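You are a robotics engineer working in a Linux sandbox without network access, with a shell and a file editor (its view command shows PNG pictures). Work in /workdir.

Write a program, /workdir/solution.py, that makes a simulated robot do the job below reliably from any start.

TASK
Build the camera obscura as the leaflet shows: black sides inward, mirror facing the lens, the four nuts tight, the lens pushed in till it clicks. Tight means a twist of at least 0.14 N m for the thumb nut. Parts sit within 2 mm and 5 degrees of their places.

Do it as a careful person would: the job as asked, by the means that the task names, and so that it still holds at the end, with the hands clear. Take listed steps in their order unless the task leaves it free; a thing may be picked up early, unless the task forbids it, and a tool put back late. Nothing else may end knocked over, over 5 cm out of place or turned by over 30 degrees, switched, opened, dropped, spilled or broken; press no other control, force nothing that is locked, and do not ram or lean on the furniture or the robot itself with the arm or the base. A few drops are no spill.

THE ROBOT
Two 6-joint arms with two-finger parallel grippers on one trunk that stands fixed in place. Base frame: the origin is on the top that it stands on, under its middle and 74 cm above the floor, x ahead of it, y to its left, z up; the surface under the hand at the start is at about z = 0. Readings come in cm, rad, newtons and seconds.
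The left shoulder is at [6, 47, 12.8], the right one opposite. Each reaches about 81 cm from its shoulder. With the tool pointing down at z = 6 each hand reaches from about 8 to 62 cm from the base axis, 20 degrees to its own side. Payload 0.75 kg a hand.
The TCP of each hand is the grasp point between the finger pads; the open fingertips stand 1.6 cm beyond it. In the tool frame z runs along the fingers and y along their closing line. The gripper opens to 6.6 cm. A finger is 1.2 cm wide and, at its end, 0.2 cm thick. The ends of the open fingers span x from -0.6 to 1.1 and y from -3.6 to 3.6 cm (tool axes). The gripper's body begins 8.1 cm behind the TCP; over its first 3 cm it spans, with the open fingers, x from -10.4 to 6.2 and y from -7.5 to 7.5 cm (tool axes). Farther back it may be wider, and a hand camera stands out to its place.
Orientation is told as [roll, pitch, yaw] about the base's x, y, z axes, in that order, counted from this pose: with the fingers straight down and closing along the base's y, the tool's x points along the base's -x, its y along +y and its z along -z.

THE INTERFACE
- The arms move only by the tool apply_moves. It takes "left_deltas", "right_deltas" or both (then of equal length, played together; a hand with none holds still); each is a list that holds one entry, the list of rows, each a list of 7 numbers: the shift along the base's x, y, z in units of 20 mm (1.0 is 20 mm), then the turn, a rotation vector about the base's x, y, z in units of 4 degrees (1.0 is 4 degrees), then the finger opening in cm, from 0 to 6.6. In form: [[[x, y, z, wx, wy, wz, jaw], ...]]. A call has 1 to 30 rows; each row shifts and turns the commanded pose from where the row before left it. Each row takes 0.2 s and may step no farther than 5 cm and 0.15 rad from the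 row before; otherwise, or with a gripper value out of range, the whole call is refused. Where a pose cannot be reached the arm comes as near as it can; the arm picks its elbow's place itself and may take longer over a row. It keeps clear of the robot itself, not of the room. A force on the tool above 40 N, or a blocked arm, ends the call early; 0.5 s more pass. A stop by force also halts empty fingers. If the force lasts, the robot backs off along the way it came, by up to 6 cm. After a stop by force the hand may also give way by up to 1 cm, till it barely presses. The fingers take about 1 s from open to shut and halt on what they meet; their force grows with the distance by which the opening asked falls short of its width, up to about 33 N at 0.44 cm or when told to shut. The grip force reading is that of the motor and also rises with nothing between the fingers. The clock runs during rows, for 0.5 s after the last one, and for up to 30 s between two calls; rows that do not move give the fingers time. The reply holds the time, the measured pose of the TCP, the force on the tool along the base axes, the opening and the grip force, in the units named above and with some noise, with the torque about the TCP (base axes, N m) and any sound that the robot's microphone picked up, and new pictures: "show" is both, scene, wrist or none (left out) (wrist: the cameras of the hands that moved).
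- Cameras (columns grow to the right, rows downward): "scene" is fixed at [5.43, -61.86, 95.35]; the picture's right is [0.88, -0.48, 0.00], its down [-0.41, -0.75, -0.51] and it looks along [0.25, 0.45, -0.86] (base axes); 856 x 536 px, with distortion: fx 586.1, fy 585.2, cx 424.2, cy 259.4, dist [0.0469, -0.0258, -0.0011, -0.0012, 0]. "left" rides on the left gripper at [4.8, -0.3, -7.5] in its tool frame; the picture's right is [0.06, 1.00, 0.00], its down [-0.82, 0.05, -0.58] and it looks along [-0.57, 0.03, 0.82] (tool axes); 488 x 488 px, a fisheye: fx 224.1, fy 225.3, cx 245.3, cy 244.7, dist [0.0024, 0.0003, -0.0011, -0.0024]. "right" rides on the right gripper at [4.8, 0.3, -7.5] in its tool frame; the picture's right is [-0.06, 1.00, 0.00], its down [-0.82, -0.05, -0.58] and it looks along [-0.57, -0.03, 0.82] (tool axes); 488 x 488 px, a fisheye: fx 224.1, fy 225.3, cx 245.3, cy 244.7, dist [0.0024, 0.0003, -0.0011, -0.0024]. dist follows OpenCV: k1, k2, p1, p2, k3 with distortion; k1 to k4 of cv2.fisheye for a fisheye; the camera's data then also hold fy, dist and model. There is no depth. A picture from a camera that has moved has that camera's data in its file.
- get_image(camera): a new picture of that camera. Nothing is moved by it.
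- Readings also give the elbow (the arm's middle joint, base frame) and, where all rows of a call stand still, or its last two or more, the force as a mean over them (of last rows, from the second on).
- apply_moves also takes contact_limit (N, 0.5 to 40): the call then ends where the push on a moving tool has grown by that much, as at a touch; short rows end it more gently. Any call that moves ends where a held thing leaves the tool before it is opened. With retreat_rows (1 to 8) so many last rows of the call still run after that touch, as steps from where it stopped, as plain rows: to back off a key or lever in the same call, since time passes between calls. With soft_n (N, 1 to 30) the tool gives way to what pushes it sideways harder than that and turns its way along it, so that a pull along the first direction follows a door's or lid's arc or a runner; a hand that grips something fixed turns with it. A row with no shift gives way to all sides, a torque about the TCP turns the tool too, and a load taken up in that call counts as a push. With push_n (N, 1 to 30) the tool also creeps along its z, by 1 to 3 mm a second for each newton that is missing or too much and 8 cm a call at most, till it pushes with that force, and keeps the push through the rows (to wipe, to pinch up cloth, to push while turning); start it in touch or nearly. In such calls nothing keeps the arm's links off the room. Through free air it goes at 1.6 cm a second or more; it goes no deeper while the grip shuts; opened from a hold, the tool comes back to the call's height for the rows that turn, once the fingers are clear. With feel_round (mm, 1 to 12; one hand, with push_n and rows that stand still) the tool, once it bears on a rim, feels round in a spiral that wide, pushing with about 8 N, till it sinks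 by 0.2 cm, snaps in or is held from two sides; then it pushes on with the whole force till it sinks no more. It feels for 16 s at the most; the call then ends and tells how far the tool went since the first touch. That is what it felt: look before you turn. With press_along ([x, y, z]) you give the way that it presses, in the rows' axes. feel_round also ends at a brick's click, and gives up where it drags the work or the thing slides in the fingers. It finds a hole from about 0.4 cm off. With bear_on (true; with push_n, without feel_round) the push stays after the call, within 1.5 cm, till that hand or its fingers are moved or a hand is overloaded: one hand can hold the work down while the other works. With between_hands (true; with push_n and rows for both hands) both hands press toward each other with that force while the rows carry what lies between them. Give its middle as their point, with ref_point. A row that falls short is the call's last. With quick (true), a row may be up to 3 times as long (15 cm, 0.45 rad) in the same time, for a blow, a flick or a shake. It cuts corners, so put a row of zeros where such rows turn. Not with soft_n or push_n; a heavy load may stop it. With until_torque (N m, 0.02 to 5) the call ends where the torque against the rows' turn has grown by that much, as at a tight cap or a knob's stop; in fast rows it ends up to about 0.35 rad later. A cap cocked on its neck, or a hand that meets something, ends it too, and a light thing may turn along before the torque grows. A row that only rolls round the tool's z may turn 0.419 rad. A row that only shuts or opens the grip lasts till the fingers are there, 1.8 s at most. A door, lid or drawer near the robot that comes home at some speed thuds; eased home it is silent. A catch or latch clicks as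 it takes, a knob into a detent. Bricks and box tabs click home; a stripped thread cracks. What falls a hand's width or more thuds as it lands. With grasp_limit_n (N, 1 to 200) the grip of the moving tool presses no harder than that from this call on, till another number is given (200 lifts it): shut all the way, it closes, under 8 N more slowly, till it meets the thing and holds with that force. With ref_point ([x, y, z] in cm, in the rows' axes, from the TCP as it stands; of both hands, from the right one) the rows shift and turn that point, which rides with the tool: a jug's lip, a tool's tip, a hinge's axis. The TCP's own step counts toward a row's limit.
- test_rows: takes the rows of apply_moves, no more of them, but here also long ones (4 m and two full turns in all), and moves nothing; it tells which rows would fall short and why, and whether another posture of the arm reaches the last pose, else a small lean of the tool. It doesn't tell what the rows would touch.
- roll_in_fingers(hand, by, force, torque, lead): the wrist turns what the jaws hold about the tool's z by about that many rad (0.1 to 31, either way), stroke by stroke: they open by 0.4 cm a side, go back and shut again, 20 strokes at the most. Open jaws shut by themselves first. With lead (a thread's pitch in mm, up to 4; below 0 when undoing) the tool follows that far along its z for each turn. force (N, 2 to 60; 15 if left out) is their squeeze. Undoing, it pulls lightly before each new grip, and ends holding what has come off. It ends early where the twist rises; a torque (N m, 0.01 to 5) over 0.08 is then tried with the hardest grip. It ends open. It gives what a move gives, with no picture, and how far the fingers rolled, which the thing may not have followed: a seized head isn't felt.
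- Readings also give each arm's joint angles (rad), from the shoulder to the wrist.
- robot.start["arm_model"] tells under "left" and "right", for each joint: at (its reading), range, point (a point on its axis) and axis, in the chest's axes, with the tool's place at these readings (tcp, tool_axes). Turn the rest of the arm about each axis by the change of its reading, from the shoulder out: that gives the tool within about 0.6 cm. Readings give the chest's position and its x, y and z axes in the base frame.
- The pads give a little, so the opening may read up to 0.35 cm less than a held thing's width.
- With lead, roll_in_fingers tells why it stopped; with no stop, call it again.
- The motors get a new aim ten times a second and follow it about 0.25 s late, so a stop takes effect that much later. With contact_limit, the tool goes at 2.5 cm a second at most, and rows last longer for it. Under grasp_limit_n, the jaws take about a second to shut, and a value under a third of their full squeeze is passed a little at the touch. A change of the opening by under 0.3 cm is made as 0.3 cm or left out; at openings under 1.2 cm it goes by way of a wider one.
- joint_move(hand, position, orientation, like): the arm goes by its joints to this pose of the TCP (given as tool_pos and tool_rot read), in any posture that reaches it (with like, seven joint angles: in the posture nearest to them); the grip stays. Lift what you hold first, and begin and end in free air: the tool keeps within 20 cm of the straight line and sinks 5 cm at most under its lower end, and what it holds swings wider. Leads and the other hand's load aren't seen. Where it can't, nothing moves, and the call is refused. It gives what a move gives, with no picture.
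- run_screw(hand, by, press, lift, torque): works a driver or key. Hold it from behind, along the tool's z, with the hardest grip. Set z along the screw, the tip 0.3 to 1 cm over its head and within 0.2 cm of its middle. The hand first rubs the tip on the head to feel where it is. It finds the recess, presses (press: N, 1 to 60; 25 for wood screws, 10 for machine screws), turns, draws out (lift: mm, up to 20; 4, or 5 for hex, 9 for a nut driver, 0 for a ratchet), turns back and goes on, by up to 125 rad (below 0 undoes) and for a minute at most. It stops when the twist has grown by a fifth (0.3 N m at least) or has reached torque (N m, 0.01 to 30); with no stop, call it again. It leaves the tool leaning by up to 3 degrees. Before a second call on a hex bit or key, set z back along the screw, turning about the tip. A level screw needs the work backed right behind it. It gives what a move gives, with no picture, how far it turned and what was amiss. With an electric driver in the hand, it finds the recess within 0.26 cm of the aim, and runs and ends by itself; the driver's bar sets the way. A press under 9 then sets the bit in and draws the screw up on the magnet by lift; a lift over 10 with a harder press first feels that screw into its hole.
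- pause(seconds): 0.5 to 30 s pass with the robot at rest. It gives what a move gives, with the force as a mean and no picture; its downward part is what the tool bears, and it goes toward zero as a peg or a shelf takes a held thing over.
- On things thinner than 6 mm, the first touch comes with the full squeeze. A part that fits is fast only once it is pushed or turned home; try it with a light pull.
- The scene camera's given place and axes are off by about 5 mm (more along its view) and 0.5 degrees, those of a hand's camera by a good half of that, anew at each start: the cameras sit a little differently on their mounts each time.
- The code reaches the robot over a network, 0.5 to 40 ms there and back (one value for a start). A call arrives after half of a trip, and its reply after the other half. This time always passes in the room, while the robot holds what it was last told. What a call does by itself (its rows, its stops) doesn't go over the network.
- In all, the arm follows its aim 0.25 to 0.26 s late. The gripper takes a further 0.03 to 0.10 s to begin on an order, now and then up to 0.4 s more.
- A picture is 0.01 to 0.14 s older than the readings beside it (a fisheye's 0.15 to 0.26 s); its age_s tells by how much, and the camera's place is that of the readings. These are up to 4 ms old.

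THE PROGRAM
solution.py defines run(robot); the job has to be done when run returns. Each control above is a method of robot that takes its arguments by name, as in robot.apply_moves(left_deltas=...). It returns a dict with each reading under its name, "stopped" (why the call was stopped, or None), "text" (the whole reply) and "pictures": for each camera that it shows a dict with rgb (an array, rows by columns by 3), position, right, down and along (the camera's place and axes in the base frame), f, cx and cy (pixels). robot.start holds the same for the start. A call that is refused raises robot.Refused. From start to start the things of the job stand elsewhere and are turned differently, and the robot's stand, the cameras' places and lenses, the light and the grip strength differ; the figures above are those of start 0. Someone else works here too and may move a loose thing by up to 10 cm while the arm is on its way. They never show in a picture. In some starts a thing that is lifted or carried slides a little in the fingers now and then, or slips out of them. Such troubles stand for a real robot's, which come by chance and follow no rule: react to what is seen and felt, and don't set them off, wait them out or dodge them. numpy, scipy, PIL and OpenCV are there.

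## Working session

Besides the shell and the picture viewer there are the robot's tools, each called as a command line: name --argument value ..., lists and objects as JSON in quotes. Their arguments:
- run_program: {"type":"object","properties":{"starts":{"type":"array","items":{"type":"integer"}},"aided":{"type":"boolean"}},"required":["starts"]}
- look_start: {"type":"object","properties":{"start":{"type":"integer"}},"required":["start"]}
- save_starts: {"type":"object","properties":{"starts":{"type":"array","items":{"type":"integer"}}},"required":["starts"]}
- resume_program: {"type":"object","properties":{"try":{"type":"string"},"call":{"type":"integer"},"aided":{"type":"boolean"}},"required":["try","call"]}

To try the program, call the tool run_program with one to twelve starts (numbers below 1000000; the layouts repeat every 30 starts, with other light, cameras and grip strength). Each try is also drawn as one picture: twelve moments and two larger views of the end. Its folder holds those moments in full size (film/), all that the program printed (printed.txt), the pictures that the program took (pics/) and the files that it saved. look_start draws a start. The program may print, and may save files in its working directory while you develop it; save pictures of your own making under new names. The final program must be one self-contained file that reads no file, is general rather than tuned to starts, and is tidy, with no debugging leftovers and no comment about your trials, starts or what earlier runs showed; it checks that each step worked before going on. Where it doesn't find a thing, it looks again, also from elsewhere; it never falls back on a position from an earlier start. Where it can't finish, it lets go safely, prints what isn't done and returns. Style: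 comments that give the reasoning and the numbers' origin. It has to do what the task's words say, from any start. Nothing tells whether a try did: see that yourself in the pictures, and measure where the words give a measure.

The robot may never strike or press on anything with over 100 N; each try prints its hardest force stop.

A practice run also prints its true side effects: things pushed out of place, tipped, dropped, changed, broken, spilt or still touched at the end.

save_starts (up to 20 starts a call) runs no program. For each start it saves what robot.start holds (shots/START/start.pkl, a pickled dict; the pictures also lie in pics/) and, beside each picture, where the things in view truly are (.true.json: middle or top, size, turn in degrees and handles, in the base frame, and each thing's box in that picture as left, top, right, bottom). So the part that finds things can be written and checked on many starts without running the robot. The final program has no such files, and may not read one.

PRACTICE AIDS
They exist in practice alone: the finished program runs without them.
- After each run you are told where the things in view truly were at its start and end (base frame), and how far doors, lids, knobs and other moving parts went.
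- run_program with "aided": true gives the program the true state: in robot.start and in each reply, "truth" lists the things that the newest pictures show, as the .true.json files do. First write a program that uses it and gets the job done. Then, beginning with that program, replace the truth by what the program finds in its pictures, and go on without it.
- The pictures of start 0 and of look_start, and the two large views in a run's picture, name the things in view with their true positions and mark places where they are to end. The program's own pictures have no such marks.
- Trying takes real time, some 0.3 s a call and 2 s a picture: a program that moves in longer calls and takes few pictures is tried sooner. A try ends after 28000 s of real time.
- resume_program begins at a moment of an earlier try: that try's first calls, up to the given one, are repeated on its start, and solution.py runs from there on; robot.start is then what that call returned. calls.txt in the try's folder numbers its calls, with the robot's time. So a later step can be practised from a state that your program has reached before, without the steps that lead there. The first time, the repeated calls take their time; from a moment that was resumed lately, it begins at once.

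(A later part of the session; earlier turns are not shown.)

```bash
cd /workdir; ls; wc -l src/*.py dev/*.py | tail -60
```

```text
a.png
b.png
backup
dev
pics
runs
shots
solution.py
src
start0
    78 src/a_geo.py
   107 src/b_arm.py
   241 src/c_shapes.py
   211 src/d_vision.py
   235 src/e_find.py
   253 src/f_rig.py
    85 src/g_survey.py
   140 src/h_plan.py
   263 src/i_hand.py
    50 dev/arm0.py
    60 dev/cal.py
     5 dev/dbg.py
    40 dev/dv.py
    13 dev/ed.py
    21 dev/fake.py
    32 dev/fitshape.py
    91 dev/harness.py
    11 dev/mont.py
    28 dev/parts.py
     8 dev/pics.py
    12 dev/plot.py
    23 dev/stub_main.py
    14 dev/t1.py
    16 dev/t10.py
     7 dev/t11.py
    12 dev/t12.py
    18 dev/t13.py
    10 dev/t14.py
    34 dev/t15.py
    24 dev/t16.py
    12 dev/t17.py
    30 dev/t18.py
    25 dev/t19.py
    28 dev/t2.py
    14 dev/t20.py
    14 dev/t21.py
    11 dev/t22.py
    17 dev/t23.py
    21 dev/t24.py
    66 dev/t25.py
    13 dev/t26.py
    18 dev/t27.py
    13 dev/t28.py
    10 dev/t3.py
    15 dev/t30.py
    28 dev/t31.py
    12 dev/t32.py
     6 dev/t33.py
    10 dev/t4.py
    15 dev/t5.py
    51 dev/t6.py
    27 dev/t7.py
    32 dev/t8.py
    15 dev/t9.py
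    18 dev/tab.py
    31 dev/u.py
   188 dev/vis.py
  2882 total
```

```bash
cd /workdir; cat src/a_geo.py src/b_arm.py src/c_shapes.py
```

```text
import functools
import itertools

import cv2
import numpy as np
from scipy.spatial.transform import Rotation

# ---------------------------------------------------------------- frames (cm, rad)

EYE = np.eye(4)
DEG = np.pi / 180


def frame(place=(0, 0, 0), axes=EYE[:3, :3]):
    T = EYE.copy()
    T[:3, :3], T[:3, 3] = axes, place
    return T


def turn(vector):
    return cv2.Rodrigues(np.array(vector, float))[0]


def twist(six):
    """A shift and a rotation vector as a frame."""
    return frame(six[:3], turn(six[3:]))


def untwist(T):
    return np.r_[T[:3, 3], Rotation.from_matrix(T[:3, :3]).as_rotvec()]


def shift(x=0., y=0., z=0.):
    return frame((x, y, z))


def about(axis, angle):
    c, s, T = np.cos(angle), np.sin(angle), EYE.copy()
    i, j = (axis + 1) % 3, (axis + 2) % 3
    T[i, i], T[i, j], T[j, i], T[j, j] = c, -s, s, c
    return T


def flat(x, y, yaw, z=0.):
    return shift(x, y, z) @ about(2, yaw)


def yaw_of(T):
    return np.arctan2(T[1, 0], T[0, 0])


def inv(T):
    return frame(-T[:3, 3] @ T[:3, :3], T[:3, :3].T)


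def at(T, points):
    return np.asarray(points, float) @ T[:3, :3].T + T[:3, 3]


def norm(v):
    return np.sqrt(np.square(v).sum(-1))


def unit(v):
    return v / (norm(v)[..., None] + 1e-12)


def wrap(angle):
    return (angle + np.pi) % (2 * np.pi) - np.pi


def offset(A, B):
    """The shift and the turn, along the base's axes, that lead from frame A to frame B."""
    return np.r_[B[:3, 3] - A[:3, 3], untwist(B @ inv(A))[3:]]


def moved(T, six):
    return frame(T[:3, 3] + six[:3], turn(six[3:]) @ T[:3, :3])
from a_geo import *

# ---------------------------------------------------------------- arms

DOWN = about(1, np.pi)  # the tool's axes where its orientation reads zero
OPEN = 6.6
# Link lengths and joint ranges as in robot.start["arm_model"], without its locked third joint.
ELBOW_OUT, UPPER_ARM, FOREARM, HAND = 5.95, 30., 30., 19.98
LOW = np.array([-3.05, -1.81, .03, -3.05, -1.83, -3.05])
HIGH = np.array([3.05, 1.22, 3.10, 3.05, 2.19, 3.05])
PLAY = np.array([3, 10.3, 7.5, 2.5, 3, 3.5]) * 1e-3  # the joints' usual dead zones, either way; each arm learns its own
# The true tool differs from the read one by an offset of each joint, a sag of five joints per
# N m of weight, a shift and tilt of the shoulder, and a shift and turn of the tool. These are
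# the expected sizes of those 22 numbers; their values are measured anew with the cameras.
ERROR_SIZE = np.r_[np.array([1, 1.2, 1.5, 3, 3, 3, .1, .3, .8, .8, .8]) * DEG,
                   .6, .3, .6, .3 * DEG, .3 * DEG, .15, .1, .3, [.25 * DEG] * 3]


def links(q):
    """Frames of the upper arm, forearm and tool, seen from the shoulder."""
    upper = about(2, q[0]) @ about(1, q[1])
    fore = upper @ shift(ELBOW_OUT, 0, UPPER_ARM) @ about(1, q[2])
    wrist = fore @ shift(z=FOREARM) @ about(2, q[3]) @ about(1, q[4]) @ about(2, q[5])
    return upper, fore, wrist @ shift(z=HAND)


def joint_angles(T):
    """The elbow-up inverse of links(); None beyond reach."""
    wrist = T[:3, 3] - HAND * T[:3, 2]
    upper, kink = np.hypot(ELBOW_OUT, UPPER_ARM), np.arctan2(ELBOW_OUT, UPPER_ARM)
    cosine = (wrist @ wrist - upper ** 2 - FOREARM ** 2) / (2 * upper * FOREARM)
    if abs(cosine) >= 1:
        return None
    bend, waist = np.arccos(cosine), np.arctan2(wrist[1], wrist[0])
    pitch = (np.arctan2(np.hypot(*wrist[:2]), wrist[2]) - kink
             - np.arctan2(FOREARM * np.sin(bend), upper + FOREARM * cosine))
    M = (about(2, waist) @ about(1, pitch + bend + kink)).T @ T
    return np.array([waist, pitch, bend + kink, np.arctan2(M[1, 2], M[0, 2]),
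                     np.arccos(np.clip(M[2, 2], -1, 1)), np.arctan2(M[2, 1], -M[2, 0])])


def weight_torques(q):
    """About what the links' weight (some 0.8 kg each) twists the joints with, in N m."""
    upper, fore, tool = links(q)
    elbow, wrist = fore[:3, 3], at(fore, (0, 0, FOREARM))
    middles = np.array([.7 * elbow, (elbow + wrist) / 2, at(tool, (-1, 0, 8 - HAND))])
    hinges = [(0, 0 * elbow, upper[:3, 1]), (1, elbow, fore[:3, 1]), (2, wrist, fore[:3, 2]),
              (2, wrist, (fore @ about(2, q[3]))[:3, 1]), (2, wrist, tool[:3, 2])]
    levers = [((middles[first:] - point).sum(0), axis) for first, point, axis in hinges]
    return .08 * np.array([lever[0] * axis[1] - lever[1] * axis[0] for lever, axis in levers])


def droop(q):
    """How far below its motor's aim a joint hangs, friction aside."""
    return np.array([0, 4 + 2.8 * weight_torques(q)[0], 6.5, 0, 0, 0]) * 1e-3


class Arm:
    """One arm: its readings, what they truly mean, and where its motors are aimed."""

    def __init__(self, name, start):
        self.name, self.side = name, 1 if name == "left" else -1
        self.shoulder = np.add(start["chest position"], start["arm_model"][name]["point"][1])
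        self.error = np.zeros(len(ERROR_SIZE))
        self.note(start)
        self.aim, self.jaw, self.load = self.q, OPEN, None
        self.play, self.heading = PLAY.copy(), np.zeros(6)
        picture = start["pictures"][name]
        axes = np.stack([picture[key] for key in ("right", "down", "along")], 1)
        self.mount = twist(untwist(inv(self.as_read(self.q)) @ frame(picture["position"], axes)))

    def note(self, reply):
        axes = Rotation.from_euler("xyz", reply[self.name + "_tool_rot"]).as_matrix()
        q = joint_angles(frame(reply[self.name + "_tool_pos"] - self.shoulder, axes) @ DOWN)
        self.q, self.gap = self.q if q is None else q, reply[self.name + "_finger_gap"]

    def stick(self, q):
        """How far each motor's aim has to lead its joint before friction lets go; at the shoulder this grows with the load."""
        return self.play + np.array([0, 1.55e-3 * abs(weight_torques(q)[0]), 0, 0, 0, 0])

    def as_read(self, q):
        return shift(*self.shoulder) @ links(q)[2]

    def stand(self, error):
        return frame(self.shoulder + error[11:14], turn([*error[14:16], 0]))

    def pose(self, q=None, error=None):
        """Where the tool truly is at these readings."""
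        q, error = self.q if q is None else q, self.error if error is None else error
        bent = q + error[:6] + np.r_[0, error[6:11] * weight_torques(q)]
        return self.stand(error) @ links(bent)[2] @ twist(error[16:])

    def angles(self, T):
        """The readings at which the tool is truly at T; None beyond reach."""
        q = joint_angles(inv(self.stand(self.error)) @ T @ inv(twist(self.error[16:])))
        if q is None:
            return None
        q = q - self.error[:6]
        return q - np.r_[0, self.error[6:11] * weight_torques(q)]

    def rows(self, aims):
        """Rows for apply_moves that take the motors' aim through these joint angles, 5 cm and 0.15 rad a row at most."""
        poses, rows = [self.as_read(q) for q in (self.aim, *aims)], []
        for step in map(offset, poses, poses[1:]):
            pieces = int(max(norm(step[:3]) / 4.9, norm(step[3:]) / .147)) + 1
            rows += [[*(step / pieces / np.repeat([2, 4 * DEG], 3)).tolist(), self.jaw]] * pieces
        return rows
from b_arm import *

# ---------------------------------------------------------------- shapes

TABLE, WOOD, BRASS, BLACK, PALE, HOLE, ANY = range(7)
# Each stuff's usual colour as a share of the table's; ANY (the mirror, glass) may show anything.
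TINT = np.array([[1, 1, 1], [.62, .42, .36], [.75, .6, .25], [.2, .21, .25], [.95, 1, 1.15], [.15, .1, .08], [0, 0, 0]])
# A solid is drawn out along one axis; its outline is given in the two that follow (y, z for x).
ALONG = {"x": np.eye(3)[:, [1, 2, 0]], "y": np.eye(3)[:, [2, 0, 1]], "z": np.eye(3)}


def following(points):
    return np.roll(points, -1, 0)


class Prism:
    """A convex outline drawn out from low to high; face is (direction, stuff) for one odd face."""

    def __init__(self, outline, low, high, stuff, axis="z", face=None, top=None):
        axes, count = ALONG[axis], len(outline)
        below = np.c_[outline, np.full(count, low)] @ axes.T
        above = np.c_[top or outline, np.full(count, high)] @ axes.T
        sides = unit(np.cross(following(below) - below, above - below))
        sides *= np.sign(sides[0] @ (below[0] - below.mean(0)))
        self.normals = np.vstack([sides, -axes[:, 2], axes[:, 2]])
        self.levels = np.r_[(sides * below).sum(1), -low, high]
        self.stuff = np.full(count + 2, stuff)
        if face:
            self.stuff[np.argmax(self.normals @ face[0])] = face[1]
        self.lines = np.stack([np.vstack([below, above, below]), np.vstack([following(below), following(above), above])], 1)

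    def hit(self, eye, rays):
        slope = self.normals @ rays.T
        reach = (self.levels - self.normals @ eye)[:, None] / np.where(np.abs(slope) < 1e-9, 1e-9, slope)
        enter = np.where(slope < 0, reach, -np.inf)
        face, near = enter.argmax(0), enter.max(0)
        met = (near > 0) & (near < np.where(slope < 0, np.inf, reach).min(0))
        return np.where(met, near, np.inf), self.normals[face], self.stuff[face]

    def distance(self, points):
        return (self.normals @ points.T - self.levels[:, None]).max(0)

    def outline(self, eye):
        return self.lines


class Rod:
    """A cylinder."""

    def __init__(self, middle, radius, low, high, stuff, axis="z"):
        self.axes, self.middle, self.stuff = ALONG[axis], np.array([*middle, 0.]), stuff
        self.radius, self.low, self.high = radius, low, high
        angles = np.arange(24) * np.pi / 12
        rings = [self.point(angles, level) for level in (low, high)]
        self.lines = np.stack([np.vstack(rings), np.vstack([following(ring) for ring in rings])], 1)

    def point(self, angles, level):
        local = np.c_[self.radius * np.cos(angles), self.radius * np.sin(angles), np.full(len(angles), level)]
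        return (local + self.middle) @ self.axes.T

    def hit(self, eye, rays):
        eye, rays = eye @ self.axes - self.middle, rays @ self.axes
        a, b = np.square(rays[:, :2]).sum(1) + 1e-12, rays[:, :2] @ eye[:2]
        square = b * b - a * (eye[:2] @ eye[:2] - self.radius ** 2)
        root = np.sqrt(np.maximum(square, 0))
        ends = np.array([[self.low - eye[2]], [self.high - eye[2]]]) / np.where(np.abs(rays[:, 2]) < 1e-9, 1e-9, rays[:, 2])
        side, near = (-b - root) / a, np.maximum((-b - root) / a, ends.min(0))
        met = (square > 0) & (near > 0) & (near < np.minimum((root - b) / a, ends.max(0)))
        normals = np.where((side >= near)[:, None], (eye + near[:, None] * rays) * [1, 1, 0] / self.radius,
                           -np.sign(rays) * [0, 0, 1])
        return np.where(met, near, np.inf), normals @ self.axes.T, np.full(len(rays), self.stuff)

    def distance(self, points):
        points = points @ self.axes - self.middle
        return np.maximum(norm(points[:, :2]) - self.radius, np.maximum(self.low - points[:, 2], points[:, 2] - self.high))

    def outline(self, eye):
        x, y, _ = eye @ self.axes - self.middle
        if np.hypot(x, y) < 1.2 * self.radius:
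            return self.lines
        grazing = np.arctan2(y, x) + np.array([1, -1]) * np.arccos(self.radius / np.hypot(x, y))
        return np.vstack([self.lines, np.stack([self.point(grazing, self.low), self.point(grazing, self.high)], 1)])


def spread(lines, lengths, step):
    """Points along these lines, one for each step of the given lengths, and the lines' directions there."""
    ends = np.cumsum(lengths)
    places = np.arange(step / 2, ends[-1], step)
    which = np.searchsorted(ends, places)
    way = lines[which, 1] - lines[which, 0]
    return lines[which, 1] - way * ((ends[which] - places) / lengths[which])[:, None], unit(way)


class Shape:
    def __init__(self, *solids):
        self.solids = solids
        lines = np.vstack([solid.lines for solid in solids])
        self.low, self.high = lines.min((0, 1)), lines.max((0, 1))
        self.middle = (self.low + self.high) / 2
        self.radius = norm(lines - self.middle).max()
        self.skin = spread(lines, norm(lines[:, 1] - lines[:, 0]), max(.4, self.radius / 20))[0]

    def distance(self, points):
        """At most the points' distance from the shape; below zero inside it."""
        return np.min([solid.distance(points) for solid in self.solids], 0)


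class Thing:
    pivot = EYE

    def __init__(self, shape, T, name=""):
        self.shape, self.T, self.name = shape, T, name

    @property
    def middle(self):
        return at(self.T, self.shape.middle)

    @property
    def members(self):
        return [self]

    def put(self, T):
        self.T = T


class Group:
    """Things that move as one, in the frame of the first."""
    pivot = EYE

    def __init__(self, *members):
        self.members = list(members)

    @property
    def T(self):
        return self.members[0].T

    def put(self, T):
        change = twist(untwist(T @ inv(self.T)))
        for member in self.members:
            member.T = change @ member.T


def corners(x, y):
    x, y = [(-a, a) if np.isscalar(a) else a for a in (x, y)]
    return [(x[0], y[0]), (x[1], y[0]), (x[1], y[1]), (x[0], y[1])]


def box(x, y, z, stuff, **more):
    """x and y are spans, or half widths about zero."""
    return Prism(corners(x, y), *z, stuff, **more)


def fence(x, inner, outer, z, stuff):
    """Four walls round a square whose middle is at this x."""
    return [box((x - outer, x + outer), y, z, stuff) for y in ((-outer, -inner), (inner, outer))] + \
           [box((x + a, x + b), inner, z, stuff) for a, b in ((-outer, -inner), (inner, outer))]


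def panel(half):
    return box(half, .2, (0, PANEL_HEIGHT), WOOD, face=((0, 1, 0), BLACK))


# The kit's parts, measured in close pictures. Each has z = 0 at its underside. The base's -x is the lens end.
RODS = [(7.2, 4.3), (7.2, -4.3), (-7.2, -4.3), (-7.2, 4.3)]
FLOOR, POCKET, ROD_TOP, PANEL_HEIGHT, BORE, WINDOW, KNOB = 1.8, 1.4, 11., 7.6, 3.8, 2., -3.65
BASE = Shape(box(9.5, 6.4, (0, POCKET), WOOD), box(9.25, 6.15, (POCKET, FLOOR), WOOD), box(6, 4, (FLOOR, FLOOR + .01), BLACK),
             *fence(WINDOW, 2.77, 3.07, (FLOOR, 2.2), BRASS), *[Rod(place, .2, FLOOR, ROD_TOP, BRASS) for place in RODS])
MIRROR = Shape(Prism([(0, -2.7), (0, 2.7), (6.2, 2.7), (.9, -2.7)], -2.7, 2.7, BLACK, "y"),
               Prism([(1, -2.56), (6.02, 2.56), (6.08, 2.56), (1.06, -2.56)], -2.5, 2.5, ANY, "y"))
POST = Shape(*[box(x, y, (0, 8), WOOD) for x, y in (  # grooved on its +x and +y faces
    ((-1.1, .6), (-1.1, .6)), ((.6, 1.1), (-1.1, -.25)), ((-1.1, -.25), (.6, 1.1)), ((.6, 1.1), (.25, 1.1)), ((.25, .6), (.6, 1.1)))],
    Rod((0, 0), .3, -.005, 8.005, HOLE))
SIDE, END = Shape(panel(6.55)), Shape(panel(3.65))
BOARD = Shape(panel(3.65), Rod((BORE, 0), 1.8, -1.2, -.2, BRASS, "y"), Rod((BORE, 0), 1.53, -1.205, .205, ANY, "y"))
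PLATE = Shape(*[box(x, y, (0, .8), WOOD) for x, y in (
    ((-8.3, -.6), 5.4), ((4.6, 8.3), 5.4), ((-.6, 4.6), (2.6, 5.4)), ((-.6, 4.6), (-5.4, -2.6)))],
    *fence(WINDOW, 2.98, 3.23, (.8, 1.32), BRASS), Rod((KNOB, 0), .88, 1.4, 2.75, BRASS),
    *[Rod(place, .3, .75, .805, HOLE) for place in RODS])
NUT = Shape(Rod((0, 0), 1, 0, 1.2, BRASS), Rod((0, 0), .23, 1.1, 1.205, HOLE))
SCREEN = Shape(*fence(0, 2.5, 2.9, (0, 1.4), WOOD), box(2.5, 2.5, (0, .8), PALE))
HOOD = Shape(box((-3.6, -3.33), 3.6, (0, 5.5), BLACK), box((3.33, 3.6), 3.33, (0, 2.15), BLACK),
             *[Prism([(0, -3.33), (0, 3.6), (2, 3.6), (5.5, -1.3), (5.5, -3.33)], *y, BLACK, "y") for y in ((-3.6, -3.33), (3.33, 3.6))])
STAND = Shape(box(3, 3, (0, .75), WOOD), *[box(3, y, (.75, 1.8), WOOD) for y in ((.26, 1.16), (-1.16, -.26))])
# The lens alone has its origin on its axis, where the spigot begins.
LENS = Shape(Rod((0, 0), 1.85, -2.8, 0, BRASS, "x"), Rod((0, 0), 1.95, -3.5, -2.8, BRASS, "x"),
             Rod((0, 0), 1.45, 0, 1.18, BRASS, "x"), Rod((0, 0), 1.59, -3.505, -3.4, BLACK, "x"))
CRADLE = Shape(box((-3.8, .3), 2.8, (0, .6), WOOD), *[box((-3.8, .3), y, (.6, 1.62), WOOD) for y in ((2.04, 2.8), (-2.8, -2.04))])
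# The leaflet is an A3 sheet on a wedge, with 1 cm to spare. It is told by its three rows of four brown drawings.
LEAFLET = Shape(Prism([(0, -1), (0, 15), (28, 15), (28, 13.5)], -22.2, 22.2, ANY, "y"))
DRAWN_AT = (3.1, 10.7, 18.6)
DRAWINGS = Shape(*[box((.52 * z - .3, .52 * z + .3), (y - 2, y + 2), (z - 1, z + 1), WOOD) for z in DRAWN_AT for y in (-15.3, -5, 5, 15.6)])

# The robot, as far as it hides things or could touch them.
TIP = 1.7  # how far the fingers end beyond the TCP
RAIL = box((-4, 3), 8, (-11, -7.9), ANY)  # what the hand's own camera sees of the palm
RAIL_SHAPE = Shape(RAIL)
PALM = Shape(box((-10.4, 6.2), 7.5, (-12, -8.1), ANY), box((3.6, 6), 1.6, (-8.1, -7), ANY), box((-8, 5), 5, (-24, -12), ANY))
LINKS = Shape(box((-3.5, 4), 5.5, (-4, UPPER_ARM + 4), ANY)), Shape(box(4, 4.5, (-4, FOREARM + 3), ANY))
ARM_FOOT = Shape(Rod((0, 0), 11.3, 0, 2, ANY), Rod((0, 0), 7.5, 2, 16, ANY), box((-17, 0), 5, (0, 8), ANY))
MAST = Shape(Rod((0, 0), 4.9, 0, 4.5, ANY), Rod((0, 0), 4.2, 4.5, 6.5, ANY), Rod((0, 0), 3.1, 6.5, 12.5, ANY))
POLE = Shape(Prism(corners((-2, 1.5), 1.7), 10, 60, ANY, top=corners((-19, -15.5), 1.7)))  # leans back from the mast


def fingers(gap):
    """The two tapered blades, and the thicker roots behind them."""
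    blades, roots = [], []
    for side in (1, -1):
        def section(x, y):
            return corners(x, side * (gap / 2 + np.array(y)))
        blades.append(Prism(section((-2.36, 1.94), (.585, 2.73)), -4.3, TIP, BLACK, top=section((-.23, .76), (0, .18))))
        roots.append(Prism(section((-2.5, 3.45), (.2, 2.9)), -8.2, -4.3, ANY, top=section((-2.5, 3.3), (.2, 2.8))))
    return blades, roots


@functools.cache
def finger_shape(gap):
    return Shape(*sum(fingers(gap), []))


def hand_parts(tool, gap):
    return [Thing(finger_shape(round(gap, 1)), tool, "fingers"), Thing(PALM, tool, "palm")]


def arm_parts(arm, q):
    return [Thing(shape, shift(*arm.shoulder) @ T, "arm") for shape, T in zip(LINKS, links(q))]


def clearance(movers, obstacles, far=4.):
    """About the least distance between two sets of things, as far as it is under far."""
    for mover, obstacle in itertools.product(movers, obstacles):
        if norm(mover.middle - obstacle.middle) < mover.shape.radius + obstacle.shape.radius + far:
            for a, b in ((mover, obstacle), (obstacle, mover)):
                points = at(inv(a.T) @ b.T, b.shape.skin)
                near = points[((points > a.shape.low - far) & (points < a.shape.high + far)).all(1)]
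                if len(near):
                    far = min(far, a.shape.distance(near).min())
    return far


def lowest(thing):
    return at(thing.T, thing.shape.skin)[:, 2].min()
```

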